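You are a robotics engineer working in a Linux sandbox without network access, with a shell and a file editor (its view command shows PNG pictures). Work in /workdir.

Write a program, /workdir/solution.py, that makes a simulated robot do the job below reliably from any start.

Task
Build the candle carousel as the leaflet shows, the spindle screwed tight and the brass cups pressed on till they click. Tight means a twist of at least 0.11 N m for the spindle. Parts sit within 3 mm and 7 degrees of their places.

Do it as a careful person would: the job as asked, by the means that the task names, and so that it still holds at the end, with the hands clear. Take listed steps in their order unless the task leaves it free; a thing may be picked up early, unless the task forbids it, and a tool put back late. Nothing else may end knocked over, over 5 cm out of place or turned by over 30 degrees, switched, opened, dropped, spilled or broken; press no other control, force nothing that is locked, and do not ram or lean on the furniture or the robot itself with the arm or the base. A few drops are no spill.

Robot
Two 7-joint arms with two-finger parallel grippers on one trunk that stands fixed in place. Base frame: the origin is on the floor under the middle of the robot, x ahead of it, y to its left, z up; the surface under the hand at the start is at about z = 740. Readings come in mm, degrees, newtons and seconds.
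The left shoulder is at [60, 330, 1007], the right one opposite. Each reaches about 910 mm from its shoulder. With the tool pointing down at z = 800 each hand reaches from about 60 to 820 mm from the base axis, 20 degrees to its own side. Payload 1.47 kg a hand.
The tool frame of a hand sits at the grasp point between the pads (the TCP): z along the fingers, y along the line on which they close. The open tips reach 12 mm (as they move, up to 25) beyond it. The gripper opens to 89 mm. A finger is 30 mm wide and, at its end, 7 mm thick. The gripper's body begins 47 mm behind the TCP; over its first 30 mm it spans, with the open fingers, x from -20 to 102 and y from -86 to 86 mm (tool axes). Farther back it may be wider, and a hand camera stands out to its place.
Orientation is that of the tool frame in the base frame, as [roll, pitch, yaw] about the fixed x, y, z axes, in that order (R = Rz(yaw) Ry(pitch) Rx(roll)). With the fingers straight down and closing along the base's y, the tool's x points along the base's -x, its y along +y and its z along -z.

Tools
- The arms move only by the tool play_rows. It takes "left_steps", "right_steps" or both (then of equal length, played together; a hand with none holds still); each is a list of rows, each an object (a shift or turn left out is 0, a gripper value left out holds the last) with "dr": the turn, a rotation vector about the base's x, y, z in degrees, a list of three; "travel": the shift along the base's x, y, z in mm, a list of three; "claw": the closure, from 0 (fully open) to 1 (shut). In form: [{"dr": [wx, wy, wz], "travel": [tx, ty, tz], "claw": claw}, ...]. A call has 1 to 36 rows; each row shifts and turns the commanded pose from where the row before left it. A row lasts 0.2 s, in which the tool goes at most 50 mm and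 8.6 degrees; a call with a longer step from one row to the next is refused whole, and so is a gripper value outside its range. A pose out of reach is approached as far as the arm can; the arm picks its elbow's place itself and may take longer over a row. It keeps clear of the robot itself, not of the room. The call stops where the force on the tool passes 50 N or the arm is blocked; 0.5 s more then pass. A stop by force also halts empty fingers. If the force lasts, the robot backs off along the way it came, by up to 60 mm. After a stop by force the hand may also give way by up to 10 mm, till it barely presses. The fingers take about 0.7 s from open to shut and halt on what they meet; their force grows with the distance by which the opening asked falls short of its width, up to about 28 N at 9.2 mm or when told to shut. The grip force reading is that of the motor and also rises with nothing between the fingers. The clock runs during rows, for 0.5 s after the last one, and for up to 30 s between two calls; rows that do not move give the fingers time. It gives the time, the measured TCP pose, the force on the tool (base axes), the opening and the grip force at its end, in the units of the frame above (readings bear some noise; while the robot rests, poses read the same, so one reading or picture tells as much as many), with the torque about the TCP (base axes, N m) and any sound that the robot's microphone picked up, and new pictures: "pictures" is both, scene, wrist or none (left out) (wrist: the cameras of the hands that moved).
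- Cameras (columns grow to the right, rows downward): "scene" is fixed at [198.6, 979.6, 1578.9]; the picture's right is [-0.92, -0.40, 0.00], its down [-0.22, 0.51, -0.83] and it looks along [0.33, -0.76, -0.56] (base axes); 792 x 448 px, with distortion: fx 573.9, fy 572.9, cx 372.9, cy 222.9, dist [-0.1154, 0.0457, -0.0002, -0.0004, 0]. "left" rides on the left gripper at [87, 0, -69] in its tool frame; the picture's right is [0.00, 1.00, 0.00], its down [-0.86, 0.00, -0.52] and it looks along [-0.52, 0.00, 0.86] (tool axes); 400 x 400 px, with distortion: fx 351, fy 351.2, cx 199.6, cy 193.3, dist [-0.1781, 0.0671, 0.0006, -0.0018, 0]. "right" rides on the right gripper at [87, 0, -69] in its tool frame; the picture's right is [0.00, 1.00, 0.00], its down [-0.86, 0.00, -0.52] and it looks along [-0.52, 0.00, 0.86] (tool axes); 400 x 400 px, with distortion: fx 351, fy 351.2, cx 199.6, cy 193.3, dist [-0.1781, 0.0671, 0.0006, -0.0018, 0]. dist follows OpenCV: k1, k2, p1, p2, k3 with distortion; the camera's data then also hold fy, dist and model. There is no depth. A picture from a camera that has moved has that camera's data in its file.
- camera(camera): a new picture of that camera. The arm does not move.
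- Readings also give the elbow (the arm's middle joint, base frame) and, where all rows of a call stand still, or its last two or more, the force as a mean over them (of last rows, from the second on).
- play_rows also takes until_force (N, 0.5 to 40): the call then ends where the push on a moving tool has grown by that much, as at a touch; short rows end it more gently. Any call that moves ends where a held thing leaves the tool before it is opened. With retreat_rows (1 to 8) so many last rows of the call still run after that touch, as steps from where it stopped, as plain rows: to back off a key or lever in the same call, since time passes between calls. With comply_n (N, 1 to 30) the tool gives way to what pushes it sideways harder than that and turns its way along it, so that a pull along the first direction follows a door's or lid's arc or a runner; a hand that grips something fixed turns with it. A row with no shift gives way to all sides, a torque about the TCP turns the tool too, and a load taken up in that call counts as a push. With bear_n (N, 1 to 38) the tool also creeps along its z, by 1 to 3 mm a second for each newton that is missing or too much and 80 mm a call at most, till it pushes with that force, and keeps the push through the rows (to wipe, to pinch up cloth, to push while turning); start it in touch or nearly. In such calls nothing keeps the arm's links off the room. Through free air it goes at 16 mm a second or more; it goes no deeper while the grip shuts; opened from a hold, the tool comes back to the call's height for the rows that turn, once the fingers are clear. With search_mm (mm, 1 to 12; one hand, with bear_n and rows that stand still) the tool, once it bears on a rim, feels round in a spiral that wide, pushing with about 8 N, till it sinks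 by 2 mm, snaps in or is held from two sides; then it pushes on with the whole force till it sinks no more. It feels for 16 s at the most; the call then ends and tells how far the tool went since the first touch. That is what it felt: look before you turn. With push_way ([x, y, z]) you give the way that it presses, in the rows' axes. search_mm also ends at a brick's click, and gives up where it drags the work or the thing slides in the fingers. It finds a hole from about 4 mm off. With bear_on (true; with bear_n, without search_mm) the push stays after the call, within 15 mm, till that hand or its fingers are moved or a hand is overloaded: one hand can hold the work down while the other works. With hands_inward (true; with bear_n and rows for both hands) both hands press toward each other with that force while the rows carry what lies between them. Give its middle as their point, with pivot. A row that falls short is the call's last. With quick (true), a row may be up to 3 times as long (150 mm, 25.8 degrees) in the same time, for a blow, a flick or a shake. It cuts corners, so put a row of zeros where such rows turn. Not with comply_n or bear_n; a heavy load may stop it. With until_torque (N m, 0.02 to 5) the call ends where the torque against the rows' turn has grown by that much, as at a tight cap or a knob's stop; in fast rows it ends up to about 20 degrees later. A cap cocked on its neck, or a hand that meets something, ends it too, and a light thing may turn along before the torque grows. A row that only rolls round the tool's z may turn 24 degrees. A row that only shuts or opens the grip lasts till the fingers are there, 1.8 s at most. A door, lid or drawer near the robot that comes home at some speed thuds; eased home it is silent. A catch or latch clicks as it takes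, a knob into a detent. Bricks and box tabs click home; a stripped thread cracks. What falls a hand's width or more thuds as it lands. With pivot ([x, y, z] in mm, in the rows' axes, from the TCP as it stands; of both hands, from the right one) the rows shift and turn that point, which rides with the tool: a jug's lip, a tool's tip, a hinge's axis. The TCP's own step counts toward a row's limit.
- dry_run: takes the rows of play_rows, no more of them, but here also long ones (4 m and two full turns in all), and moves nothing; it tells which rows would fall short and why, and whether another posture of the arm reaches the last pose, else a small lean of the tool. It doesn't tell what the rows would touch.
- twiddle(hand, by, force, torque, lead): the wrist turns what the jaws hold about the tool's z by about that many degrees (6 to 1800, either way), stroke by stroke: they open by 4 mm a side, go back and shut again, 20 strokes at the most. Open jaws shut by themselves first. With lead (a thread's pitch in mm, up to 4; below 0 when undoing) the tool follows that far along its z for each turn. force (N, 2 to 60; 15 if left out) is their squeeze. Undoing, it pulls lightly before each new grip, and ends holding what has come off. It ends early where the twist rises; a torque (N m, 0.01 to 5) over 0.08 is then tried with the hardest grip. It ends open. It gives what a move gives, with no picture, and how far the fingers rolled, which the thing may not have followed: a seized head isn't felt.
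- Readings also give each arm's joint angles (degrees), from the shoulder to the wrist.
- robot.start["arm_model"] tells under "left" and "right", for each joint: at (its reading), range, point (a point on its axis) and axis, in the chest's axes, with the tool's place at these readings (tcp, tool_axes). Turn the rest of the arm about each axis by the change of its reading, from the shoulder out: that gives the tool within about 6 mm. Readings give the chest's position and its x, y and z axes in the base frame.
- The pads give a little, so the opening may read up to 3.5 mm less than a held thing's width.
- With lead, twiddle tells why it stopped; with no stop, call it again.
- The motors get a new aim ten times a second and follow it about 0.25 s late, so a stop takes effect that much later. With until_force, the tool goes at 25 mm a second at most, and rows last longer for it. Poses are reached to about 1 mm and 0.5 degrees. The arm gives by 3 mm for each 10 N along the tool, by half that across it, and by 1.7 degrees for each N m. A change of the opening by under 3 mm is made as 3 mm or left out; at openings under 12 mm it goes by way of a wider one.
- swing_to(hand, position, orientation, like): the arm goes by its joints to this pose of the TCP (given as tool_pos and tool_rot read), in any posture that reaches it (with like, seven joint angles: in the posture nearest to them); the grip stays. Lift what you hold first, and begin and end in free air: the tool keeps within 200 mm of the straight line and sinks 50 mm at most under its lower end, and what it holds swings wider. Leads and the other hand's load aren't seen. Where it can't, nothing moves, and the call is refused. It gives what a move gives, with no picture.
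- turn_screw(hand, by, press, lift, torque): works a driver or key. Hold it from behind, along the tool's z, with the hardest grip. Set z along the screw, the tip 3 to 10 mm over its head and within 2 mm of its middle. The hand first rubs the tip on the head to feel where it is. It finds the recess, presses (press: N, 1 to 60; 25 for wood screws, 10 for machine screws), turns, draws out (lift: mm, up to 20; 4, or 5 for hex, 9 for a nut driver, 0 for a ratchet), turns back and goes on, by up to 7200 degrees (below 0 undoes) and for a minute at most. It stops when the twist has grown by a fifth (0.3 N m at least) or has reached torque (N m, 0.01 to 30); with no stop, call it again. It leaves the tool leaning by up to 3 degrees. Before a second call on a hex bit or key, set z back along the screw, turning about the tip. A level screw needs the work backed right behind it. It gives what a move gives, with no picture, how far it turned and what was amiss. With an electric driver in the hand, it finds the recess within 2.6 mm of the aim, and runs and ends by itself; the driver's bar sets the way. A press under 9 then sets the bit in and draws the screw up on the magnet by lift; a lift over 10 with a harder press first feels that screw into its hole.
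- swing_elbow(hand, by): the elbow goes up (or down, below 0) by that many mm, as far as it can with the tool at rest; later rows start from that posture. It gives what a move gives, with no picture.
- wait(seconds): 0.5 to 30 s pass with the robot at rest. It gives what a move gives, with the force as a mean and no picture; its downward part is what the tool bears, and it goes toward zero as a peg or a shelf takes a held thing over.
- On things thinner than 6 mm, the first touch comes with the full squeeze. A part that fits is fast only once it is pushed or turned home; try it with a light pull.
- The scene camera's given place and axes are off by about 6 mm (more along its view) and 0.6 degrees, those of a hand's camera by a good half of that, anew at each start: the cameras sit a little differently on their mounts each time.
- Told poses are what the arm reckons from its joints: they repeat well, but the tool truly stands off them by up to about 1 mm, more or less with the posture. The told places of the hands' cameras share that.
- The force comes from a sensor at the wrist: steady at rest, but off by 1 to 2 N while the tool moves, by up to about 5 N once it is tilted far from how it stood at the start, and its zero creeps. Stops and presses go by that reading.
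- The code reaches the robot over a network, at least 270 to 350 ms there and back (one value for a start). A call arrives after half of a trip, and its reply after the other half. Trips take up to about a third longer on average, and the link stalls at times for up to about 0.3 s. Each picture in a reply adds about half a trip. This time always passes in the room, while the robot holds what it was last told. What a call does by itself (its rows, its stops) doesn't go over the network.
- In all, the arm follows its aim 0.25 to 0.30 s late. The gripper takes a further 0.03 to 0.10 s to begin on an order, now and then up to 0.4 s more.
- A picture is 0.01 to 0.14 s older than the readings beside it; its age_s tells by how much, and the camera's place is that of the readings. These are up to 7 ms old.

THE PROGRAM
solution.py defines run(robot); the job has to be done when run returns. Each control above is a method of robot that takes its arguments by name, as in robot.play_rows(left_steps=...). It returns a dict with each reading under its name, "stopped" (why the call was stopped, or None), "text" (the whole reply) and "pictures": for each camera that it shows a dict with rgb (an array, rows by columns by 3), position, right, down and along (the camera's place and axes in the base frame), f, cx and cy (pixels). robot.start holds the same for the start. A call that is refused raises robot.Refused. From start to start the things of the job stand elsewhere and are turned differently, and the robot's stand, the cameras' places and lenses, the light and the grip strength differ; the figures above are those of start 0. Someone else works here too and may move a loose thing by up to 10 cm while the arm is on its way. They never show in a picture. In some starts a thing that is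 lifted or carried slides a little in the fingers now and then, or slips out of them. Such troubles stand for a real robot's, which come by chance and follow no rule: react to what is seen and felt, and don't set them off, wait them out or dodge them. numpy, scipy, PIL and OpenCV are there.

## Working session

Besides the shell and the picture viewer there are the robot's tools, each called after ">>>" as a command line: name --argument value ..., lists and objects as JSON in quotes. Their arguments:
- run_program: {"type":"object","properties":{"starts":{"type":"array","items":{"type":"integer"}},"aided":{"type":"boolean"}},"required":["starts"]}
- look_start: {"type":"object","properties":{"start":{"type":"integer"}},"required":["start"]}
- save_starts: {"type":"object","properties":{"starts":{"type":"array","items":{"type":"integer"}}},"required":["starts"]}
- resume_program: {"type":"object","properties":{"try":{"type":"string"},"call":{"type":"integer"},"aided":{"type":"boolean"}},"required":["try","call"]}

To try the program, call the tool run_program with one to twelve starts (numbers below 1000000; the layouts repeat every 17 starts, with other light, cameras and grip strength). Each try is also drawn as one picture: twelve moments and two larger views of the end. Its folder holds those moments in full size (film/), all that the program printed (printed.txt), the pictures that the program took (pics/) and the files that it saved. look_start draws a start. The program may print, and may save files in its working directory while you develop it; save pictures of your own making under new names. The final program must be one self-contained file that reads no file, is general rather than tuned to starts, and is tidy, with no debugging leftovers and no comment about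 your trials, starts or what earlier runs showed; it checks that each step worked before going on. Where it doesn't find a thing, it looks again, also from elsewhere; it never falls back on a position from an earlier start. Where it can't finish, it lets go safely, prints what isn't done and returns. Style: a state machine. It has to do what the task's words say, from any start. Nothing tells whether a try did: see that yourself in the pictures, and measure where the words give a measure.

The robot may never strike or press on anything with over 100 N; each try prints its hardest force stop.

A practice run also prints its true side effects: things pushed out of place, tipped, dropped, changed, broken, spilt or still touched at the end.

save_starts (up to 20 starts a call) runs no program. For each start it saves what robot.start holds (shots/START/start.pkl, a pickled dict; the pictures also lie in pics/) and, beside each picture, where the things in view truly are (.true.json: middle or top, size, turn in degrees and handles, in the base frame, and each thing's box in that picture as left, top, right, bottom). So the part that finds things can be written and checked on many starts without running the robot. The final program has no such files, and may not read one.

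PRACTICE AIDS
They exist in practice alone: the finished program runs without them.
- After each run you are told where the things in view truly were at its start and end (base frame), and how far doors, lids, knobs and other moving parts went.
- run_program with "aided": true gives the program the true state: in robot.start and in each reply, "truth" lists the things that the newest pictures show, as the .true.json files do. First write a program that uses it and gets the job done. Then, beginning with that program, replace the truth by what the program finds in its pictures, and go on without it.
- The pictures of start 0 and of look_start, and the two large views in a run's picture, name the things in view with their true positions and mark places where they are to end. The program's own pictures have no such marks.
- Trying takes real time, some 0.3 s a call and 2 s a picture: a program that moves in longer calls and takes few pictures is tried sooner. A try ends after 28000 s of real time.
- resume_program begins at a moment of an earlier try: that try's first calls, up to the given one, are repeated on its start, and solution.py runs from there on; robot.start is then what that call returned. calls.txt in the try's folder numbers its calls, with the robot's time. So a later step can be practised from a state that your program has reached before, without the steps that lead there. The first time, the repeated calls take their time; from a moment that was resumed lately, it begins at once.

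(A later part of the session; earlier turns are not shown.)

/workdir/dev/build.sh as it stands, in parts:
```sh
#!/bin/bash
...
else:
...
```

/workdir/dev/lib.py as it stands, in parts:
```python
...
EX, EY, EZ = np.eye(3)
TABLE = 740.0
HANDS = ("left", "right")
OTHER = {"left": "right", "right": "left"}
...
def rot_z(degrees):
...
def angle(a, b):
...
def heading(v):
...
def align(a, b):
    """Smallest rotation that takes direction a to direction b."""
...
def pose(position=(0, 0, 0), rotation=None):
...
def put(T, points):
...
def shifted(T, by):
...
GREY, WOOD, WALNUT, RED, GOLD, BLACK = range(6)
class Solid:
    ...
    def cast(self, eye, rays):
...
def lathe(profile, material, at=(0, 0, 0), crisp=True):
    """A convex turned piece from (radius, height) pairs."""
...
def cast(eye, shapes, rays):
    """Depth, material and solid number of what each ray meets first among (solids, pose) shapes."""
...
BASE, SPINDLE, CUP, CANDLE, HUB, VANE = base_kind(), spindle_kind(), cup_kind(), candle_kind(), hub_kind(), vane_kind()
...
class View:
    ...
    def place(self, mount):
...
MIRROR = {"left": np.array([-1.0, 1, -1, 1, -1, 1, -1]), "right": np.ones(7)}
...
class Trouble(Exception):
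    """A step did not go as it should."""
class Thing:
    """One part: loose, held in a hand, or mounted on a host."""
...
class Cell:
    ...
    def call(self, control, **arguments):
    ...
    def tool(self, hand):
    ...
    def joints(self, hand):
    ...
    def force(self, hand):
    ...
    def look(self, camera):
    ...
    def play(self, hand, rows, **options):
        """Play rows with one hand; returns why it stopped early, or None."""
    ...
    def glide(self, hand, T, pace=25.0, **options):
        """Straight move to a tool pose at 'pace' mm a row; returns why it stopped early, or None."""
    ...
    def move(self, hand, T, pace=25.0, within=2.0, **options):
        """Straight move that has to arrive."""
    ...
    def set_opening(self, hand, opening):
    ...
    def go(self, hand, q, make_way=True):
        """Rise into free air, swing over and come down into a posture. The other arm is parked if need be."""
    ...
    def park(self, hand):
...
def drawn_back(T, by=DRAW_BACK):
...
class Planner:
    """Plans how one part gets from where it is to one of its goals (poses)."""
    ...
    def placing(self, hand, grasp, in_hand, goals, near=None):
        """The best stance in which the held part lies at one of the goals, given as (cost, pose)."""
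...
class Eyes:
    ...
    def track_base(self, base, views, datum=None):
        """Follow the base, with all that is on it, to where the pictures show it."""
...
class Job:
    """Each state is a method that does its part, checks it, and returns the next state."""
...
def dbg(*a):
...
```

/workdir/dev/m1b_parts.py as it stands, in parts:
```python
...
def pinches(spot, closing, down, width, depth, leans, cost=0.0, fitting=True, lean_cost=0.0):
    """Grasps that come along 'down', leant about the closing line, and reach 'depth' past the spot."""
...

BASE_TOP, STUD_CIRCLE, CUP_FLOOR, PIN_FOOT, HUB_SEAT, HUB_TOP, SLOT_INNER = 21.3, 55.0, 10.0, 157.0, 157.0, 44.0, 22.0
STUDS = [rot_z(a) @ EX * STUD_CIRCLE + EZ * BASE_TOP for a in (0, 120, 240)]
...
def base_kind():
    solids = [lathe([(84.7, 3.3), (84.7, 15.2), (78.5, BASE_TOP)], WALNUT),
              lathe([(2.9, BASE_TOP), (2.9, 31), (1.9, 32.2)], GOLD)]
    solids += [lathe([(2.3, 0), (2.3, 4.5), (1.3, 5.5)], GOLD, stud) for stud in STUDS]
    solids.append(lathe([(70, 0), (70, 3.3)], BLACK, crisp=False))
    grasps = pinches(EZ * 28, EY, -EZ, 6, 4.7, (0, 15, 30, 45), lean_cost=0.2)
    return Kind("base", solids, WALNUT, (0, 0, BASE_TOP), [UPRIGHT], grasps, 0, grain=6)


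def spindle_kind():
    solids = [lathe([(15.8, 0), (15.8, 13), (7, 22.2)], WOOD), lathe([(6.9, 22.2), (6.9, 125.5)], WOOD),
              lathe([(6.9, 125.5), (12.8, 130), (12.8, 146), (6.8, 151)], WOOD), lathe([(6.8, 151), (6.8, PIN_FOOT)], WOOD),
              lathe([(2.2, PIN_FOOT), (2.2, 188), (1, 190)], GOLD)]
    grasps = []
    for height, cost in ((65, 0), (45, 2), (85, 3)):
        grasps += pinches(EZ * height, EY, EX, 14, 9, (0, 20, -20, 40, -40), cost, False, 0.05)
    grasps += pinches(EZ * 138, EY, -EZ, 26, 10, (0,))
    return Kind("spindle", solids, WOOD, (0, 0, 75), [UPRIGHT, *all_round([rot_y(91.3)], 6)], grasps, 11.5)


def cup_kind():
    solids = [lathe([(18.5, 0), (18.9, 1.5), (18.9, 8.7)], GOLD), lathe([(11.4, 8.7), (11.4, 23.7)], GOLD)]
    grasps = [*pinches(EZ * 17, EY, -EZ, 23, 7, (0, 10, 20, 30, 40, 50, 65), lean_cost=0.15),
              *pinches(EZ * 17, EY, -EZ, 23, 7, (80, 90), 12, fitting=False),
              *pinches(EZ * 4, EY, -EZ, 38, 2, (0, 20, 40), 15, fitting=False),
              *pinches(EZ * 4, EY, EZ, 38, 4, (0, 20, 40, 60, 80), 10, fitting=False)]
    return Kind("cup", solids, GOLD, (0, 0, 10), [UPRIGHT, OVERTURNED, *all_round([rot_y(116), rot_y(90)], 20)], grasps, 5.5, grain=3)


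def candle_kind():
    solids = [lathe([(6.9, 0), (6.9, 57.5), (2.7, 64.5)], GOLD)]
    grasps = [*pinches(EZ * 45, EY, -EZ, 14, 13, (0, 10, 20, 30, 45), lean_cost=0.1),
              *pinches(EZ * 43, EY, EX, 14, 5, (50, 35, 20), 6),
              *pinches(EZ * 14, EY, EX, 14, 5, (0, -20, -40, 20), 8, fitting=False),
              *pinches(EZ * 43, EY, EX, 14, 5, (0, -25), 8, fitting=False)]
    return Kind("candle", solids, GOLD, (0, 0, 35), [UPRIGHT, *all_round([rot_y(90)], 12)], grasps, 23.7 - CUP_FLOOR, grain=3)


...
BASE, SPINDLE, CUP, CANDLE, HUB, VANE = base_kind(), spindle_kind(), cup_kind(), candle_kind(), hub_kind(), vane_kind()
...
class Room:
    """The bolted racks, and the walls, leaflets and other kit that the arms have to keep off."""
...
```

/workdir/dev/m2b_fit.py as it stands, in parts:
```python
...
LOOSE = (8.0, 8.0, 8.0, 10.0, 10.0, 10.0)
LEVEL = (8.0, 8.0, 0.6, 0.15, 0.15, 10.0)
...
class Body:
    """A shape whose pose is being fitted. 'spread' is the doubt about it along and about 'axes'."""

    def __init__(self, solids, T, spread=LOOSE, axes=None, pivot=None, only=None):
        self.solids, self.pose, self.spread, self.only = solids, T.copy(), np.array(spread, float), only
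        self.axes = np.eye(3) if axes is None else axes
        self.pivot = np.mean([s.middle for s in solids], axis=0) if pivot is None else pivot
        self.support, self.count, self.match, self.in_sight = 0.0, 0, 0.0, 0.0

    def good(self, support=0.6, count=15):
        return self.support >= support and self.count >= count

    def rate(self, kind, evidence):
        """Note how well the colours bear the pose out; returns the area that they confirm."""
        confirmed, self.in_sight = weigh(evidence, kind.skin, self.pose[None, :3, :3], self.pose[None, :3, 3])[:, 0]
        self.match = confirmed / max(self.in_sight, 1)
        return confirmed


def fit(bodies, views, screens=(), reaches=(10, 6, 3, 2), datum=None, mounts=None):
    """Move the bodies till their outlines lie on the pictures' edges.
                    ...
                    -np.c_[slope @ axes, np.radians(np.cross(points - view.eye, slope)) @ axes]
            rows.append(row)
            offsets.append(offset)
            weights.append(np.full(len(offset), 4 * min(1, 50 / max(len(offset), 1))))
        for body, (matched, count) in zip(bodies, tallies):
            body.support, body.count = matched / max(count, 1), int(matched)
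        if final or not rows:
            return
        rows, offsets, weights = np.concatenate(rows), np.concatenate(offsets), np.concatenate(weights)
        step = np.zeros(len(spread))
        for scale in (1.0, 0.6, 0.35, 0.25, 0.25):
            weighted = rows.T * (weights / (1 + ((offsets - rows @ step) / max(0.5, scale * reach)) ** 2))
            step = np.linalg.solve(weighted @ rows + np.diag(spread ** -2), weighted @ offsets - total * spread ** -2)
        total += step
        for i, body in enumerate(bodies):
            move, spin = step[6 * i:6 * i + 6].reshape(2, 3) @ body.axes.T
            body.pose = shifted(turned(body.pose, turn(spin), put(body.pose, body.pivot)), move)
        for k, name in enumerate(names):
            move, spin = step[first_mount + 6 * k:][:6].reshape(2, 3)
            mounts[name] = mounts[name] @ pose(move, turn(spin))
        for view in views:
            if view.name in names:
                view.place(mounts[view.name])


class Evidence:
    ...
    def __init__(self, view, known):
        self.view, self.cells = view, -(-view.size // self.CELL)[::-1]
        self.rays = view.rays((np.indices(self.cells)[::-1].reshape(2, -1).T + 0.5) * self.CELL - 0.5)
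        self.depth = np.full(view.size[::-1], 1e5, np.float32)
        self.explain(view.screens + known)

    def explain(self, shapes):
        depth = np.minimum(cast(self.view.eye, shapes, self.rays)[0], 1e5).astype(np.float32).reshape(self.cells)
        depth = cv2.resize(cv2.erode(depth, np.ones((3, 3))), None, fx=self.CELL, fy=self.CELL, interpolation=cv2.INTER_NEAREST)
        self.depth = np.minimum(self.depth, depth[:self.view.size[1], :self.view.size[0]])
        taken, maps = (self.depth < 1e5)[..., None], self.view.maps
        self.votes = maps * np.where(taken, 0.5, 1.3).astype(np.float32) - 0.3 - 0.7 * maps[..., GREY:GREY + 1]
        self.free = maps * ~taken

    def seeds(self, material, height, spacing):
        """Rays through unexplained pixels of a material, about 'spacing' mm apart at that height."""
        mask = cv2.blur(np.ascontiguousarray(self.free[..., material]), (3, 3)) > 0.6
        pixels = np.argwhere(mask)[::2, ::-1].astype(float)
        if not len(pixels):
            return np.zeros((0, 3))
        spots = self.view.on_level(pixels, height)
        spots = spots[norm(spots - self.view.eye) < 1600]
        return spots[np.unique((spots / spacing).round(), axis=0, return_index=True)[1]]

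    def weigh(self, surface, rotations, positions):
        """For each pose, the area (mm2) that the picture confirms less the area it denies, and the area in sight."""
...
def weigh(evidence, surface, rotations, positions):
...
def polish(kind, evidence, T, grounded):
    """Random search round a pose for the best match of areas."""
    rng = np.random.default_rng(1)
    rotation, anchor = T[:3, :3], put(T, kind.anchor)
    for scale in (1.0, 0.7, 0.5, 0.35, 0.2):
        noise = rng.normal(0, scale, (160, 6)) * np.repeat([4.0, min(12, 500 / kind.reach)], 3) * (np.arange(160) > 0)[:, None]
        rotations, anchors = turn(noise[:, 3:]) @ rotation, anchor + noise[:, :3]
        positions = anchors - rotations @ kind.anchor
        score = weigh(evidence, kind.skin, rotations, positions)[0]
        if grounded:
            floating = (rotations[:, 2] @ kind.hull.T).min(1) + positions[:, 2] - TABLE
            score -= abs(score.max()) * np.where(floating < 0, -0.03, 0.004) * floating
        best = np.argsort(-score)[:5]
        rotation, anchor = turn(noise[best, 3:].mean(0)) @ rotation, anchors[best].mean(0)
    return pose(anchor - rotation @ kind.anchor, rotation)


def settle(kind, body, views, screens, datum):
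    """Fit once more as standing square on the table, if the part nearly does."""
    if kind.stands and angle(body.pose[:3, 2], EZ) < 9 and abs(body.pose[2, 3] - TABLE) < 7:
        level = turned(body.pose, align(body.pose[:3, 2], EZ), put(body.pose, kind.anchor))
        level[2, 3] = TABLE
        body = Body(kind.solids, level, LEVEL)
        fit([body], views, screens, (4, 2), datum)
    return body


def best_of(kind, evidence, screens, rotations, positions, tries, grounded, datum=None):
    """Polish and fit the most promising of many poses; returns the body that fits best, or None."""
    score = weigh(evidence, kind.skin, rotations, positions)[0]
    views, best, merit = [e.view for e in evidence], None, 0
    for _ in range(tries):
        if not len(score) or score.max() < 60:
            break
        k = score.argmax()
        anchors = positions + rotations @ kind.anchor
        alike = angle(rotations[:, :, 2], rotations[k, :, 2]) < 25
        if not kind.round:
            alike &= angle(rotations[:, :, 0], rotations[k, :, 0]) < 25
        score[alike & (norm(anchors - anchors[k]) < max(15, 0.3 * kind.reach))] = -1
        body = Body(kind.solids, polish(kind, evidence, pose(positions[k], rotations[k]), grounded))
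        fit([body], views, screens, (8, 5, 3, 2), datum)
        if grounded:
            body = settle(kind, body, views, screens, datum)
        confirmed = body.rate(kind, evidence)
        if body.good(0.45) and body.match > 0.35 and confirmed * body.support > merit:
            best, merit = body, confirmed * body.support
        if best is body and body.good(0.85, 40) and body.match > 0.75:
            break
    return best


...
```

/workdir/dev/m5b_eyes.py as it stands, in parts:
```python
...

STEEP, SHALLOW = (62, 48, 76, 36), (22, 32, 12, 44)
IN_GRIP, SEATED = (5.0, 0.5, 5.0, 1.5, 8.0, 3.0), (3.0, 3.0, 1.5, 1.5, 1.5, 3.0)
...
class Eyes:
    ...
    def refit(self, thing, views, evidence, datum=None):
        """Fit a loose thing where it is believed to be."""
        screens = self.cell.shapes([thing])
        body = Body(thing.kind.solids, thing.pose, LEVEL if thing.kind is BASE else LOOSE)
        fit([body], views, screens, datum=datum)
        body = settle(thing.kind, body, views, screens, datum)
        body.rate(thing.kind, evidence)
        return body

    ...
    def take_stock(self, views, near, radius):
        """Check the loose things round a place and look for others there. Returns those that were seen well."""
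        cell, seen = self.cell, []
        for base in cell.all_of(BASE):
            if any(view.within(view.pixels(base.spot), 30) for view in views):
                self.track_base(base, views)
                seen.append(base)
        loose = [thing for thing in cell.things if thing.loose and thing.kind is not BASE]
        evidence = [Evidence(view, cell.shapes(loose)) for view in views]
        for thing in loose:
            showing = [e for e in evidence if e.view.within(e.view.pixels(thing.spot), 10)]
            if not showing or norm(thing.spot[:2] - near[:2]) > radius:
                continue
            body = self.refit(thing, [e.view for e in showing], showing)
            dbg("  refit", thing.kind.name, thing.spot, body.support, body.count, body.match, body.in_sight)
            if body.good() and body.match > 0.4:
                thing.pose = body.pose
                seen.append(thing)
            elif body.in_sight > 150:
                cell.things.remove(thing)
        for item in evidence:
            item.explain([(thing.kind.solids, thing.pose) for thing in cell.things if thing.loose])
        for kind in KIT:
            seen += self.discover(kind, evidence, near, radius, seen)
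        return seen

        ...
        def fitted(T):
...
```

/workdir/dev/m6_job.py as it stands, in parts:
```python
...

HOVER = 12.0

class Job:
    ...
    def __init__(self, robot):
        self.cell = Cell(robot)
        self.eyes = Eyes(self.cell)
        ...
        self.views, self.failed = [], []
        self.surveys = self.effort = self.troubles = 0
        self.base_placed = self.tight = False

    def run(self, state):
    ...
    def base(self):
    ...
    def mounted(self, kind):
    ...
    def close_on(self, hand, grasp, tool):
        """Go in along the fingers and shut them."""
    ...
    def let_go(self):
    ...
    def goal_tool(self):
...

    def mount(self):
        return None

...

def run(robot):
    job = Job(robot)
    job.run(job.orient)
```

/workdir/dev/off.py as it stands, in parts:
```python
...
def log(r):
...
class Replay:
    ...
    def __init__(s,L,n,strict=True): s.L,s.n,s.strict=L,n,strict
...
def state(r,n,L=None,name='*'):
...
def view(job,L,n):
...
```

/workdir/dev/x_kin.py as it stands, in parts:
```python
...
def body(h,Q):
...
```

```bash
cd /workdir; cat runs/007_start0/dbg.txt | grep -v '^left_\|^chest\|elbow' | cut -c1-400 | head -52
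```

```text
== mount call 130 t 430 real 89 cpu 2 spindle
open None [368.6 210.2 915.2] 15.6 [0.60 -0.20 0.30] [0.03 0.09 0.00]
shut None [368.4 210.2 915.1] 15.6 [-0.10 -0.40 0.60] [0.05 0.09 0.00]
bear None [368.8 211.1 915.1] 15.6 [-1.50 -4.90 14.7] [-0.17 0.15 0.00]
turn None [369.0 211.2 914.9] 12.7 [-2.50 -4.50 14.5] [-0.18 0.05 0.03]
turn None [369.0 211.4 914.8] 9.60 [-1.10 -2.60 13.9] [-0.12 0.06 0.03]
turn None [369.2 211.6 914.3] 6.60 [-0.90 -3.10 14.0] [-0.12 0.01 0.03]
turn None [369.2 211.6 913.9] 4.00 [-0.70 -2.80 14.2] [-0.13 0.07 0.03]
turn None [369.2 211.4 913.8] 0.70 [-0.90 -3.00 13.8] [-0.10 0.06 0.02]
turn None [369.2 211.4 913.7] -2.20 [-1.20 -2.70 14.2] [-0.07 0.13 0.03]
turn None [369.2 211.3 913.6] -5.20 [-1.10 -3.10 15.8] [-0.21 0.03 0.02]
turn None [369.2 211.3 913.5] -8.30 [-0.80 -3.00 15.9] [-0.24 0.09 0.02]
turn None [369.2 211.2 913.5] -11.3 [-0.80 -2.10 14.5] [-0.22 0.02 0.03]
turn None [369.3 211.2 913.4] -14.2 [-0.70 -2.30 14.4] [-0.23 0.04 0.03]
turn None [369.3 211.2 913.3] -17.2 [-1.20 -3.10 15.6] [-0.24 0.03 0.03]
turn None [369.3 211.2 913.3] -20.1 [-1.30 -2.70 15.7] [-0.26 0.04 0.03]
turn None [369.4 211.4 913.1] -23.3 [-1.30 -3.00 15.8] [-0.25 0.06 0.03]
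turn None [369.4 211.3 913.1] -26.2 [-1.00 -2.80 15.6] [-0.28 0.05 0.03]
({'name': 'carousel base', 'centre': [369.0, 212.0, 756.0], 'size': [170.0, 170.0, 33.0], 'yaw': 95.0, 'tilt': 0, 'foot_top_z': [740.0, 773.0]} {'name': 'spindle', 'centre': [369.0, 212.0, 858.0], 'size': [32.0, 32.0, 190.0], 'yaw': 12.0, 'tilt': 0, 'foot_top_z': [763.0, 953.0]})
back None [369.3 211.5 913.1] -23.3 [-1.50 -3.40 15.6] [-0.08 0.14 -0.02]
back None [369.4 211.5 913.1] -20.4 [-1.00 -3.10 14.2] [0.00 0.16 -0.02]
back None [369.5 211.5 913.1] -17.6 [-0.70 -2.60 14.3] [-0.21 0.06 -0.02]
back None [369.4 211.6 913.0] -14.7 [-1.10 -3.20 14.2] [-0.01 0.15 -0.03]
back None [369.5 211.5 913.0] -11.6 [-1.10 -3.30 15.7] [-0.24 0.08 -0.03]
back None [369.5 211.7 913.0] -8.50 [-1.00 -3.20 14.2] [-0.03 0.14 -0.03]
back None [369.5 211.6 913.0] -5.60 [-1.20 -3.30 15.7] [-0.22 0.09 -0.03]
back None [369.5 211.8 912.9] -2.30 [-1.70 -3.80 15.6] [-0.04 0.16 -0.03]
back None [369.6 211.7 912.9] 0.70 [-0.60 -2.70 14.2] [-0.20 0.08 -0.02]
back None [369.5 211.8 912.9] 3.70 [-0.70 -3.20 14.1] [-0.02 0.13 -0.02]
back None [369.6 211.7 912.9] 6.60 [-0.90 -2.70 14.3] [-0.22 0.07 -0.02]
back None [369.5 211.9 912.8] 9.70 [-1.20 -2.90 14.1] [-0.05 0.18 -0.02]
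back None [369.6 211.8 912.8] 12.7 [-0.80 -2.70 14.2] [-0.18 0.07 -0.03]
back None [369.5 211.9 912.8] 15.5 [-0.40 -2.70 14.2] [-0.20 0.09 -0.02]
({'name': 'carousel base', 'centre': [369.0, 212.0, 756.0], 'size': [170.0, 170.0, 33.0], 'yaw': 95.0, 'tilt': 0, 'foot_top_z': [740.0, 773.0]} {'name': 'spindle', 'centre': [369.0, 212.0, 858.0], 'size': [32.0, 32.0, 190.0], 'yaw': 55.0, 'tilt': 0, 'foot_top_z': [763.0, 953.0]})
t: 515.3
right_tool_pos: [369.2, 208.7, 911.8]
right_tool_rot: [179.8, -0.3, 15.4]
right_contact_force: [0.6, -0.1, 0.3]
right_mean force: [0.52, -0.02, 0.3]
right_ft_torque: [0.01, 0.09, 0.0]
right_opening: 38.1
right_grip_force: 0.0
right_joint angles: [50.7, 32.8, 12.9, 81.7, -8.0, 66.3, 49.4]
fingers rolled: 360.0
strokes: 4
({'name': 'carousel base', 'centre': [369.0, 210.0, 756.0], 'size': [170.0, 170.0, 33.0], 'yaw': 69.0, 'tilt': 0, 'foot_top_z': [740.0, 773.0]} {'name': 'spindle', 'centre': [369.0, 210.0, 857.0], 'size': [32.0, 32.0, 190.0], 'yaw': 56.0, 'tilt': 0, 'foot_top_z': [762.0, 952.0]})
end real 165
base [368.8 209.7 760.2] [-0.00 -0.00 1.00] 
hub [474.9 -268.5 775.0] [-0.00 0.00 1.00] 
vane [558.1 -367.7 753.1] [-0.95 -0.31 0.01] 
vane [678.5 -319.9 776.9] [-0.05 -0.00 1.00] 
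vane [572.5 -151.7 752.4] [0.02 -1.00 0.01] 
```

```bash
cd /workdir/dev; tail -2 ../runs/007_start0/calls.txt; cat > e3.py <<'E'
def _mount(self):
    cell, thing, hand = self.cell, self.thing, self.thing.hand
    cell.call('wait', seconds=0.5)
    def rep(tag, stop): dbg(tag, stop and stop[:60], cell.tool(hand)[:3,3], heading(cell.tool(hand)[:,0]), cell.force(hand), np.array(cell.reading[hand+'_ft_torque']))
    def tr():
        r=cell.call('camera', camera='left'); dbg([(t['centre'],t['yaw']) for t in r['truth'] if t['name'] in('spindle','carousel base')])
    T = cell.tool(hand)
    cell.move(hand, pose([368.5,210,914], rot_z(heading(T[:,0])+60)@np.diag([1.,-1,-1])), 5, 0.3)
    cell.set_opening(hand, 0); rep('shut', None)
    rep('bear', cell.play(hand, [{}]*3, bear_n=12))
    rep('until', cell.play(hand, [{'dr':[0,0,-1.5]}]*30, bear_n=12, until_torque=0.10)); tr()
    for k in range(8):
        rep('turn', cell.play(hand, [{'dr':[0,0,-1]}]*3, bear_n=12))
    tr()
    for k in range(12):
        rep('turn', cell.play(hand, [{'dr':[0,0,-1]}]*4, bear_n=28))
    tr()
    for k in range(8):
        rep('back', cell.play(hand, [{'dr':[0,0,1]}]*3, bear_n=28))
    tr()
_mount.__name__='mount'
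Job.mount=_mount
E
./build.sh /workdir/runs/005_start0/state_0130_mount.pkl e3.py
```

```text
181 515.3 s twiddle
182 515.6 s camera
2026 lines
```

>>> resume_program --try "007_start0" --call 182 --aided true

```text
start 0: the program ran to its end; ended at 577 s after 40 calls; force stops 0; side effects: carousel spindle is still touched; picture: runs/008_start0/film.png
truly, at the start (base frame, mm): carousel base middle [587.0, 17.0, 756.0], turned -89.0 degrees; beeswax candle middle [610.0, 295.0, 777.0], turned -90.0 degrees; beeswax candle middle [610.0, 245.0, 777.0], turned -90.0 degrees; beeswax candle middle [610.0, 195.0, 777.0], turned -90.0 degrees; rotor hub middle [476.0, -269.0, 772.0], turned -162.0 degrees; rotor vane middle [412.0, 49.0, 750.0], turned 97.0 degrees; rotor vane middle [418.0, -67.0, 750.0], turned 106.0 degrees; rotor vane middle [591.0, -140.0, 750.0], turned -179.0 degrees; rotor vane middle [576.0, -381.0, 750.0], turned 108.0 degrees; rotor vane middle [783.0, -262.0, 763.0], turned -164.0 degrees; rotor vane middle [698.0, -320.0, 767.0], turned -180.0 degrees; candle cup middle [498.0, -165.0, 752.0], turned -30.0 degrees; candle cup middle [659.0, 269.0, 752.0], turned -128.0 degrees; candle cup middle [729.0, 274.0, 752.0], turned 19.0 degrees; spindle middle [704.0, 254.0, 754.0], turned 98.0 degrees; wick pin middle [691.0, 441.0, 823.0], turned -90.0 degrees
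truly, at the end (base frame, mm): carousel base middle [371.0, 217.0, 756.0], turned 52.0 degrees; beeswax candle middle [610.0, 295.0, 777.0], turned -90.0 degrees; beeswax candle middle [610.0, 245.0, 777.0], turned -90.0 degrees; beeswax candle middle [610.0, 195.0, 777.0], turned -90.0 degrees; rotor vane middle [412.0, 49.0, 750.0], turned 97.0 degrees; rotor vane middle [591.0, -140.0, 750.0], turned -179.0 degrees; candle cup middle [659.0, 269.0, 752.0], turned -128.0 degrees; candle cup middle [729.0, 274.0, 752.0], turned 19.0 degrees; spindle middle [371.0, 217.0, 857.0], turned 37.0 degrees; spacer middle [500.0, 505.0, 750.0], turned -90.0 degrees; wick pin middle [691.0, 441.0, 823.0], turned -90.0 degrees; thumb nut middle [580.0, 505.0, 748.0], turned 90.0 degrees; wick pin middle [691.0, 480.0, 823.0], turned -90.0 degrees; wick pin middle [691.0, 519.0, 823.0], turned -90.0 degrees; thumb nut middle [580.0, 575.0, 748.0], turned 90.0 degrees; wick pin middle [691.0, 558.0, 823.0], turned -90.0 degrees
```

```bash
cd /workdir; cat runs/008_start0/dbg.txt | grep -v '^left_\|^chest\|elbow' | cut -c1-300 | head -42
```

```text
== mount call 130 t 516 real 73 cpu 2 spindle
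shut None [368.2 209.5 913.8] 75.5 [0.80 -0.30 0.50] [0.04 0.12 0.03]
bear None [368.7 210.6 913.8] 75.4 [-1.80 -3.70 12.6] [-0.12 0.22 -0.02]
   call 138 play_rows stopped in row 6 (right hand): the torque grew by the amount asked; the commanded pose is now the measured one ()
until stopped in row 6 (right hand): the torque grew by the amount [368.8 210.5 913.6] 67.5 [0.20 -0.50 1.00] [0.04 0.08 -0.08]
(((369.0 210.0 756.0) 69.0) ((369.0 210.0 857.0) 50.0))
turn None [369.3 212.5 913.5] 65.2 [-0.60 -2.10 11.4] [0.07 0.15 0.12]
turn None [369.3 212.6 913.5] 62.6 [-0.70 -2.20 11.5] [0.06 0.14 0.12]
turn None [369.3 212.7 913.5] 59.3 [-1.00 -3.60 11.8] [0.04 0.14 0.14]
turn None [369.3 212.8 913.4] 56.2 [-1.00 -2.40 12.6] [0.00 0.14 0.16]
turn None [369.3 212.7 913.4] 53.4 [-0.30 -1.40 10.9] [0.05 0.11 0.20]
turn None [369.3 212.8 913.4] 50.3 [-1.10 -2.60 12.6] [0.05 0.13 0.20]
turn None [369.4 212.7 913.3] 47.3 [-0.80 -2.30 12.6] [-0.10 0.09 0.20]
turn None [369.7 212.9 913.1] 44.6 [0.00 -0.50 10.8] [-0.08 0.06 0.28]
(((370.0 213.0 756.0) 67.0) ((370.0 213.0 857.0) 30.0))
turn None [370.2 214.7 911.3] 40.2 [-1.90 -4.60 25.6] [-0.10 0.14 0.16]
turn None [370.9 215.0 907.2] 36.2 [-1.30 -4.30 24.0] [-0.08 0.09 0.15]
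turn None [371.1 215.6 905.3] 33.1 [-0.10 -3.80 26.6] [-0.13 -0.08 0.43]
turn None [371.3 216.6 905.2] 29.3 [-0.70 -2.20 27.3] [-0.18 -0.13 0.56]
turn None [371.3 216.4 905.1] 25.2 [0.10 -1.10 28.1] [-0.20 -0.17 0.62]
turn None [371.6 216.5 905.1] 21.1 [0.20 -0.90 28.1] [-0.23 -0.06 0.56]
turn None [371.7 216.5 905.1] 17.2 [0.50 -0.70 27.7] [-0.22 -0.08 0.52]
turn None [371.6 216.8 905.1] 13.0 [-0.30 -1.70 27.9] [-0.17 -0.29 0.54]
turn None [371.9 216.7 905.2] 9.40 [1.10 0.00 27.7] [-0.28 -0.07 0.62]
turn None [372.3 216.9 905.1] 5.20 [1.50 -1.40 28.6] [-0.22 -0.15 0.68]
turn None [372.4 216.4 905.1] 1.10 [2.00 0.90 27.2] [-0.27 0.05 0.62]
turn None [372.7 216.7 904.9] -2.90 [2.80 0.80 27.3] [-0.54 -0.08 0.67]
(((371.0 217.0 756.0) 52.0) ((371.0 217.0 857.0) 15.0))
back None [372.7 216.7 904.9] -1.70 [1.40 0.40 27.4] [-0.31 0.02 -0.19]
back None [372.7 216.8 904.9] 1.40 [0.60 0.10 28.7] [-0.33 0.02 -0.21]
back None [372.7 216.9 904.9] 4.30 [1.20 -0.10 28.8] [-0.33 0.05 -0.19]
back None [372.6 217.0 905.0] 7.70 [1.30 -0.10 29.0] [-0.33 0.03 -0.16]
back None [372.6 217.0 905.0] 10.2 [1.50 0.60 27.5] [-0.29 0.01 -0.15]
back None [372.6 217.1 905.0] 13.5 [1.10 0.90 28.4] [-0.09 0.10 -0.13]
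back None [372.5 217.2 905.0] 16.6 [1.30 0.90 28.4] [-0.10 0.13 -0.10]
back None [372.8 217.3 905.2] 19.7 [1.60 1.30 26.9] [-0.04 0.12 -0.08]
(((371.0 217.0 756.0) 52.0) ((371.0 217.0 857.0) 37.0))
end real 135
base [368.8 209.7 760.2] [-0.00 -0.00 1.00] 
hub [474.9 -268.5 775.0] [-0.00 0.00 1.00] 
vane [558.1 -367.7 753.1] [-0.95 -0.31 0.01] 
vane [678.5 -319.9 776.9] [-0.05 -0.00 1.00] 
```

```bash
cd /workdir/dev
python3 - <<'E'
s=open('m1b_parts.py').read()
s=s.replace("= 21.3, 55.0, 10.0,","= 22.0, 55.0, 10.0,")
s=s.replace("lathe([(84.7, 3.3), (84.7, 15.2), (78.5, BASE_TOP)], WALNUT)","lathe([(84.7, 4), (84.7, 15.9), (78.5, BASE_TOP)], WALNUT)").replace("(2.9, 31), (1.9, 32.2)]","(2.9, 31.8), (1.9, 33)]").replace("lathe([(70, 0), (70, 3.3)]","lathe([(70, 0), (70, 4)]").replace("pinches(EZ * 28, EY, -EZ, 6, 4.7,","pinches(EZ * 28, EY, -EZ, 6, 4,")
s=s.replace("(18.9, 8.7)], GOLD), lathe([(11.4, 8.7), (11.4, 23.7)]","(18.9, 9)], GOLD), lathe([(11.4, 9), (11.4, 24)]").replace("23.7 - CUP_FLOOR","24 - CUP_FLOOR")
s=s.replace("grasps, 11.5)","grasps, 11)")
open('m1b_parts.py','w').write(s)

s=open('m2b_fit.py').read()
s=s.replace('''        self.explain(view.screens + known)
''','''        self.taken = np.zeros(view.maps.shape, bool)
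        self.explain(view.screens + known)
''')
a=s.index('    def explain(self'); b=s.index('    def seeds(')
s=s[:a]+'''    def explain(self, shapes):
        def spread(cells):
            grown = cv2.dilate(cells.reshape(*self.cells, -1).astype(np.float32), np.ones((3, 3)))
            return grown.repeat(self.CELL, 0).repeat(self.CELL, 1)[:self.view.size[1], :self.view.size[0]]

        depth, material, number = cast(self.view.eye, shapes, self.rays)
        self.depth = np.minimum(self.depth, -spread(-np.minimum(depth, 1e5)))
        self.taken |= spread((number >= 0)[:, None] & ((material[:, None] == range(6)) | np.isin(material, (GREY, BLACK))[:, None])) > 0
        maps = self.view.maps
        self.votes = maps * np.where(self.taken, 0.5, 1.3).astype(np.float32) - 0.3 - 0.7 * maps[..., GREY:GREY + 1]
        self.free = maps * ~(self.taken | self.taken[..., WOOD:WOOD + 1])

'''+s[b:]
s=s.replace('''    def __init__(self, solids, T, spread=LOOSE, axes=None, pivot=None, only=None):
        self.solids, self.pose, self.spread, self.only = solids, T.copy(), np.array(spread, float), only
''','''    def __init__(self, solids, T, spread=LOOSE, axes=None, pivot=None, only=None, feet=None):
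        self.solids, self.pose, self.spread, self.only, self.feet = solids, T.copy(), np.array(spread, float), only, feet
''').replace('''"""A shape whose pose is being fitted. 'spread' is the doubt about it along and about 'axes'."""''','''"""A shape whose pose is being fitted. 'spread' is the doubt about it along and about 'axes'.

    It shows in one picture only if that is named; with 'feet', the lowest of them likely touches the table.
    """''')
s=s.replace('''        rows, offsets, weights = np.concatenate(rows), np.concatenate(offsets), np.concatenate(weights)
''','''        for i, body in enumerate(bodies):
            if body.feet is not None:
                foot = min(put(body.pose, body.feet), key=lambda point: point[2])
                rows.append(np.zeros((1, len(spread))))
                rows[-1][0, 6 * i:6 * i + 6] = 0.5 * np.r_[EZ, np.radians(np.cross(foot - put(body.pose, body.pivot), EZ))]
                offsets.append([0.5 * (TABLE - foot[2])])
                weights.append([4 if foot[2] > TABLE - 1 else 40])
        rows, offsets, weights = np.concatenate(rows), np.concatenate(offsets), np.concatenate(weights)
''')
s=s.replace('''        body = Body(kind.solids, polish(kind, evidence, pose(positions[k], rotations[k]), grounded))
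''','''        body = Body(kind.solids, polish(kind, evidence, pose(positions[k], rotations[k]), grounded), feet=kind.hull if grounded else None)
''')
s=s.replace('''        confirmed = body.rate(kind, evidence)
        if body.good(0.45)''','''        confirmed = body.rate(kind, evidence) * (1.25 if kind.stands and body.pose[2, 2] > 0.999 else 1)
        if body.good(0.45)''')
s=s.replace('''    score = weigh(evidence, kind.skin, rotations, positions)[0]
    views, best''','''    score = weigh(evidence, kind.skin, rotations, positions)[0] * np.where(kind.stands & (rotations[:, 2, 2] > 0.999), 1.25, 1)
    views, best''')
s=s.replace("if kind.stands and angle(body.pose[:3, 2], EZ) < 9 and abs(body.pose[2, 3] - TABLE) < 7:","if kind.stands and angle(body.pose[:3, 2], EZ) < 250 / kind.reach + 4 and abs(body.pose[2, 3] - TABLE) < 7:")
s=s.replace('''        body = Body(kind.solids, level, LEVEL)
        fit([body], views, screens, (4, 2), datum)
    return body''','''        square = Body(kind.solids, level, LEVEL)
        fit([square], views, screens, (6, 4, 2), datum)
        if square.support > body.support - 0.15:
            return square
    return body''')
open('m2b_fit.py','w').write(s)

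s=open('m5b_eyes.py').read()
s=s.replace("STEEP, SHALLOW = (62, 48, 76, 36), (22, 32, 12, 44)","STEEP, SHALLOW = (50, 62, 38, 74), (22, 32, 12, 44)")
s=s.replace('''        body = Body(thing.kind.solids, thing.pose, LEVEL if thing.kind is BASE else LOOSE)
''','''        body = Body(thing.kind.solids, thing.pose, LEVEL if thing.kind is BASE else LOOSE, feet=thing.kind.hull)
''')
s=s.replace('''            if body.good() and body.match > 0.4:
                thing.pose = body.pose
                seen.append(thing)
''','''            if body.good(0.65) and body.match > 0.45 and (not thing.kind.stands or body.pose[2, 2] > 0.999):
                thing.pose = body.pose
                seen.append(thing)
''')
open('m5b_eyes.py','w').write(s)
E
./build.sh; cat > t6.py <<'E'
from off import *
import sys
L=log(5)
job,st=state(5,21); c=job.cell
c.mounts=state(5,52)[0].cell.mounts
for cal in (0,1):
    for v in job.views: v.place(c.mounts[v.name] if cal else np.eye(4)); v.doubt=1.5 if cal else 5
    if not cal: c.things=[Thing(CANDLE,c.room.pose@pose(h)) for h in Room.HOLES]
    else: c.room=Room(pose([610.9,245.2,740]))
    t=time.time(); job.eyes.take_stock(job.views,np.array([600,0]),900); print(time.time()-t)
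for t in c.things: dbg(t.kind.name,t.spot,t.pose[:3,2])
E
python3 t6.py
```

```text
2019 lines
  refit candle [613.6 191.3 780.1] 0.88 50 0.75 1703.6
  refit candle [613.3 241.3 780.1] 0.63 26 0.87 1320.3
  refit candle [613.1 291.3 780.1] 0.79 19 0.79 771.8
  search base [599.8 -49.4 755.0] 320 ([588.3 14.9 762.0] 0.92 380 0.77)
  search candle [728.8 270.7 755.0] 241 None
  search candle [659.7 266.9 755.0] 203 ([616.5 243.3 775.5] 0.62 25 0.82)
  search hub [719.5 168.8 755.0] 290 None
  search hub [704.3 287.5 755.0] 272 None
  search hub [710.5 243.4 755.0] 240 None
  search hub [418.9 -99.8 755.0] 195 None
  search hub [614.7 -149.1 755.0] 170 None
  search hub [464.6 -249.8 755.0] 162 ([475.3 -270.2 775.1] 1.00 156 0.88)
  search vane [560.2 -365.1 755.0] 203 ([560.0 -369.7 753.8] 0.97 149 0.69)
  search vane [688.4 -325.4 755.0] 182 ([681.2 -321.9 772.8] 0.99 88 0.42)
  search vane [571.1 -154.2 755.0] 164 ([572.1 -154.0 753.4] 0.94 143 0.67)
  search vane [398.1 71.0 755.0] 146 ([398.7 62.7 753.7] 1.00 129 0.65)
  search vane [402.2 -52.2 755.0] 139 ([401.9 -55.8 753.7] 0.96 118 0.66)
  search vane [783.1 -278.4 755.0] 75 ([768.8 -279.4 771.7] 0.89 87 0.60)
  search spindle [719.5 168.8 755.0] 290 ([713.2 231.6 754.2] 0.79 267 0.88)
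  search cup [493.2 -165.2 755.0] 198 ([502.7 -166.8 749.9] 0.92 44 0.58)
  search cup [734.0 268.7 755.0] 190 ([733.5 272.1 750.0] 0.94 59 0.62)
  search cup [659.7 266.9 755.0] 151 ([664.9 267.8 749.9] 0.81 58 0.56)
20.43227529525757
  refit candle [615.8 192.5 775.3] 0.90 56 0.66 1866.8
  refit candle [615.8 292.8 775.2] 1.00 20 0.82 779.2
  refit candle [616.5 243.3 775.5] 0.83 29 0.83 1392.0
  refit hub [475.3 -270.2 775.1] 1.00 156 0.87 14233.9
  refit vane [560.0 -369.7 753.8] 0.96 148 0.84 5323.6
  refit vane [681.2 -321.9 772.8] 0.97 94 0.68 4650.6
  refit vane [572.1 -154.0 753.4] 0.94 143 0.82 5027.3
  refit vane [398.7 62.7 753.7] 0.99 129 0.70 4600.7
  refit vane [401.9 -55.8 753.7] 0.97 118 0.76 4340.0
  refit vane [768.8 -279.4 771.7] 0.94 93 0.74 2689.3
  refit spindle [713.2 231.6 754.2] 0.83 262 0.87 10823.9
  refit cup [502.7 -166.8 749.9] 0.92 46 0.64 2566.9
  refit cup [733.5 272.1 750.0] 0.77 49 0.45 4824.0
  refit cup [664.9 267.8 749.9] 0.91 58 0.74 2968.8
1.824310541152954
candle [610.9 195.5 780.3] [0.01 -0.00 1.00]
candle [612.7 295.5 776.2] [0.00 -0.02 1.00]
base [587.6 17.1 762.3] [-0.00 -0.00 1.00]
candle [611.9 245.5 777.4] [0.00 -0.01 1.00]
hub [474.9 -268.5 775.0] [-0.00 0.00 1.00]
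vane [558.1 -367.7 753.3] [-0.95 -0.31 0.01]
vane [679.0 -320.0 776.0] [-0.04 -0.00 1.00]
vane [572.2 -151.8 753.1] [0.02 -1.00 0.01]
vane [397.7 66.0 753.7] [-0.99 -0.13 0.01]
vane [401.4 -52.4 753.5] [-0.96 -0.28 0.01]
vane [769.4 -277.6 771.6] [0.28 -0.96 0.01]
spindle [709.8 233.9 754.3] [-0.14 0.99 -0.02]
cup [499.0 -165.4 749.8] [-0.00 0.00 1.00]
cup [728.3 273.7 749.8] [0.00 -0.00 1.00]
cup [660.6 270.0 750.3] [0.00 -0.00 1.00]
```

```bash
cd /workdir/dev; python3 - <<'E'
s=open('m2b_fit.py').read()
old=s[s.index('            if body.feet is not None:\n'):s.index('                rows.append(np.zeros((1, len(spread))))')]
s=s.replace(old,'''            foot = None if body.feet is None else min(put(body.pose, body.feet), key=lambda point: point[2])
            if foot is not None and foot[2] < TABLE + 1 + views[0].doubt:
''')
open('m2b_fit.py','w').write(s)

s=open('m6_job.py').read()
a=s.index('    def mount(self):'); b=s.index('def run(robot):')
s=s[:a]+'''    def height(self):
        """How far the held part is above its seat."""
        return (self.cell.tool(self.thing.hand) - self.goal_tool())[2, 3]

    def mount(self):
        cell, thing, hand, (host, offset) = self.cell, self.thing, self.thing.hand, self.seat
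        stop = cell.glide(hand, shifted(self.goal_tool(), EZ * -2), 2, until_force=5)
        dbg("  touch", bool(stop), self.height(), cell.force(hand))
        if thing.kind is not SPINDLE:
            return None
        if self.height() > THREAD + 2.5:
            raise Trouble("on the rim")
        self.catch_thread()
        self.let_go()
        thing.host, thing.offset = host, offset
        return self.choose

    def catch_thread(self):
        """Turn the spindle back as far as the wrist goes, then forward, pressing lightly."""
        cell, hand = self.cell, self.thing.hand
        pivot = (self.thing.pose - cell.tool(hand))[:3, 3].tolist()
        back = round((cell.joints(hand)[6] * MIRROR[hand][6] + 120) / 8)
        for rows in ([{"dr": [0, 0, 8]}] * back, [{"dr": [0, 0, -8]}] * 31):
            stop = cell.play(hand, rows, bear_n=4, pivot=pivot)
            dbg("  thread", stop, self.height(), cell.force(hand), cell.joints(hand))

    def tighten(self):
        cell, spindle = self.cell, self.mounted(SPINDLE)[0]
        grasp, seat = next(g for g in SPINDLE.grasps if g.fitting), self.base.pose @ pose(EZ * (BASE_TOP + 2))
        planner = Planner(cell, spindle, [(0, seat)])
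        middle = np.array([0, 0, 0, 120, 0, 70, 0])
        stances = [planner.placing(hand, grasp, grasp.in_hand, planner.goals, middle * [1, 1, 1, 1, 1, 1, 1]) for hand in HANDS]
        stance = min(filter(None, stances), key=lambda s: s.cost)
        hand = stance.hand
        cell.park(OTHER[hand])
        cell.set_opening(hand, grasp.opening)
        cell.go(hand, stance.back)
        view = cell.look(hand)
        if not self.eyes.track_base(self.base, [view], view):
            return self.find_carousel
        tool = pose(self.base.pose[:3, 3] - seat[:3, 3] + EZ * (BASE_TOP + 2)) @ stance.tool
        dbg("  tighten", hand, stance.q, tool[:3, 3] - stance.tool[:3, 3])
        self.close_on(hand, grasp, tool)
        self.rounds += 1
        if self.rounds % 2:
            left = 360 * THREAD if self.rounds == 1 else 500
            while left > 30:
                left -= max(90, cell.call("twiddle", hand=hand, by=min(left, 720), force=15, lead=1.0)["fingers rolled"])
                dbg("  twiddle", left, cell.reading["stopped"], cell.tool(hand)[:3, 3] - tool[:3, 3])
                cell.move(hand, pose(tool[:3, 3], align(cell.tool(hand)[:3, 2], -EZ) @ cell.tool(hand)[:3, :3]), 5, 0.5)
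        else:
            zero, twists = cell.reading[hand + "_ft_torque"][2], []
            while not self.tight and len(twists) < 24:
                cell.play(hand, [{"dr": [0, 0, -1.2]}] * 4, bear_n=min(11 + self.rounds, 19))
                twists.append(cell.reading[hand + "_ft_torque"][2] - zero)
                self.tight = len(twists) > 1 and min(twists[-2:]) > 0.165
            dbg("  twists", zero, twists)
        cell.set_opening(hand, grasp.opening)
        cell.move(hand, drawn_back(cell.tool(hand)), 12)
        return self.find_carousel if self.tight else self.tighten

    def put_down(self):
        raise Trouble("put_down")

    def inspect(self):
        return None


'''+s[b:]
s=s.replace("HOVER = 12.0","HOVER, THREAD = 12.0, 6.0").replace("self.surveys = self.effort = self.troubles = 0","self.surveys = self.rounds = self.effort = self.troubles = 0")
open('m6_job.py','w').write(s)
E
./build.sh
```

```text
2074 lines
```

>>> run_program --starts '[0]' --aided true

```text
start 0: the program ran to its end; ended at 552 s after 210 calls; force stops 0; side effects: carousel cup1 is still touched; picture: runs/009_start0/film.png
truly, at the start (base frame, mm): carousel base middle [587.0, 17.0, 756.0], turned -89.0 degrees; beeswax candle middle [610.0, 295.0, 777.0], turned -90.0 degrees; beeswax candle middle [610.0, 245.0, 777.0], turned -90.0 degrees; beeswax candle middle [610.0, 195.0, 777.0], turned -90.0 degrees; rotor hub middle [476.0, -269.0, 772.0], turned -162.0 degrees; rotor vane middle [412.0, 49.0, 750.0], turned 97.0 degrees; rotor vane middle [418.0, -67.0, 750.0], turned 106.0 degrees; rotor vane middle [591.0, -140.0, 750.0], turned -179.0 degrees; rotor vane middle [576.0, -381.0, 750.0], turned 108.0 degrees; rotor vane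 middle [783.0, -262.0, 763.0], turned -164.0 degrees; rotor vane middle [698.0, -320.0, 767.0], turned -180.0 degrees; candle cup middle [498.0, -165.0, 752.0], turned -30.0 degrees; candle cup middle [659.0, 269.0, 752.0], turned -128.0 degrees; candle cup middle [729.0, 274.0, 752.0], turned 19.0 degrees; spindle middle [704.0, 254.0, 754.0], turned 98.0 degrees; wick pin middle [691.0, 441.0, 823.0], turned -90.0 degrees
truly, at the end (base frame, mm): carousel base middle [369.0, 209.0, 756.0], turned -10.0 degrees; beeswax candle middle [610.0, 295.0, 777.0], turned -90.0 degrees; beeswax candle middle [610.0, 245.0, 777.0], turned -90.0 degrees; beeswax candle middle [610.0, 195.0, 777.0], turned -90.0 degrees; rotor hub middle [476.0, -269.0, 772.0], turned -162.0 degrees; rotor vane middle [412.0, 49.0, 750.0], turned 97.0 degrees; rotor vane middle [418.0, -67.0, 750.0], turned 106.0 degrees; rotor vane middle [591.0, -140.0, 750.0], turned -179.0 degrees; rotor vane middle [783.0, -262.0, 763.0], turned -164.0 degrees; rotor vane middle [698.0, -320.0, 767.0], turned -180.0 degrees; candle cup middle [498.0, -165.0, 752.0], turned -30.0 degrees; candle cup middle [411.0, 174.0, 775.0], turned -152.0 degrees; candle cup middle [729.0, 274.0, 752.0], turned 19.0 degrees; spindle middle [369.0, 209.0, 857.0], turned 83.0 degrees; spacer middle [500.0, 505.0, 750.0], turned -90.0 degrees; thumb nut middle [580.0, 505.0, 748.0], turned 90.0 degrees
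```

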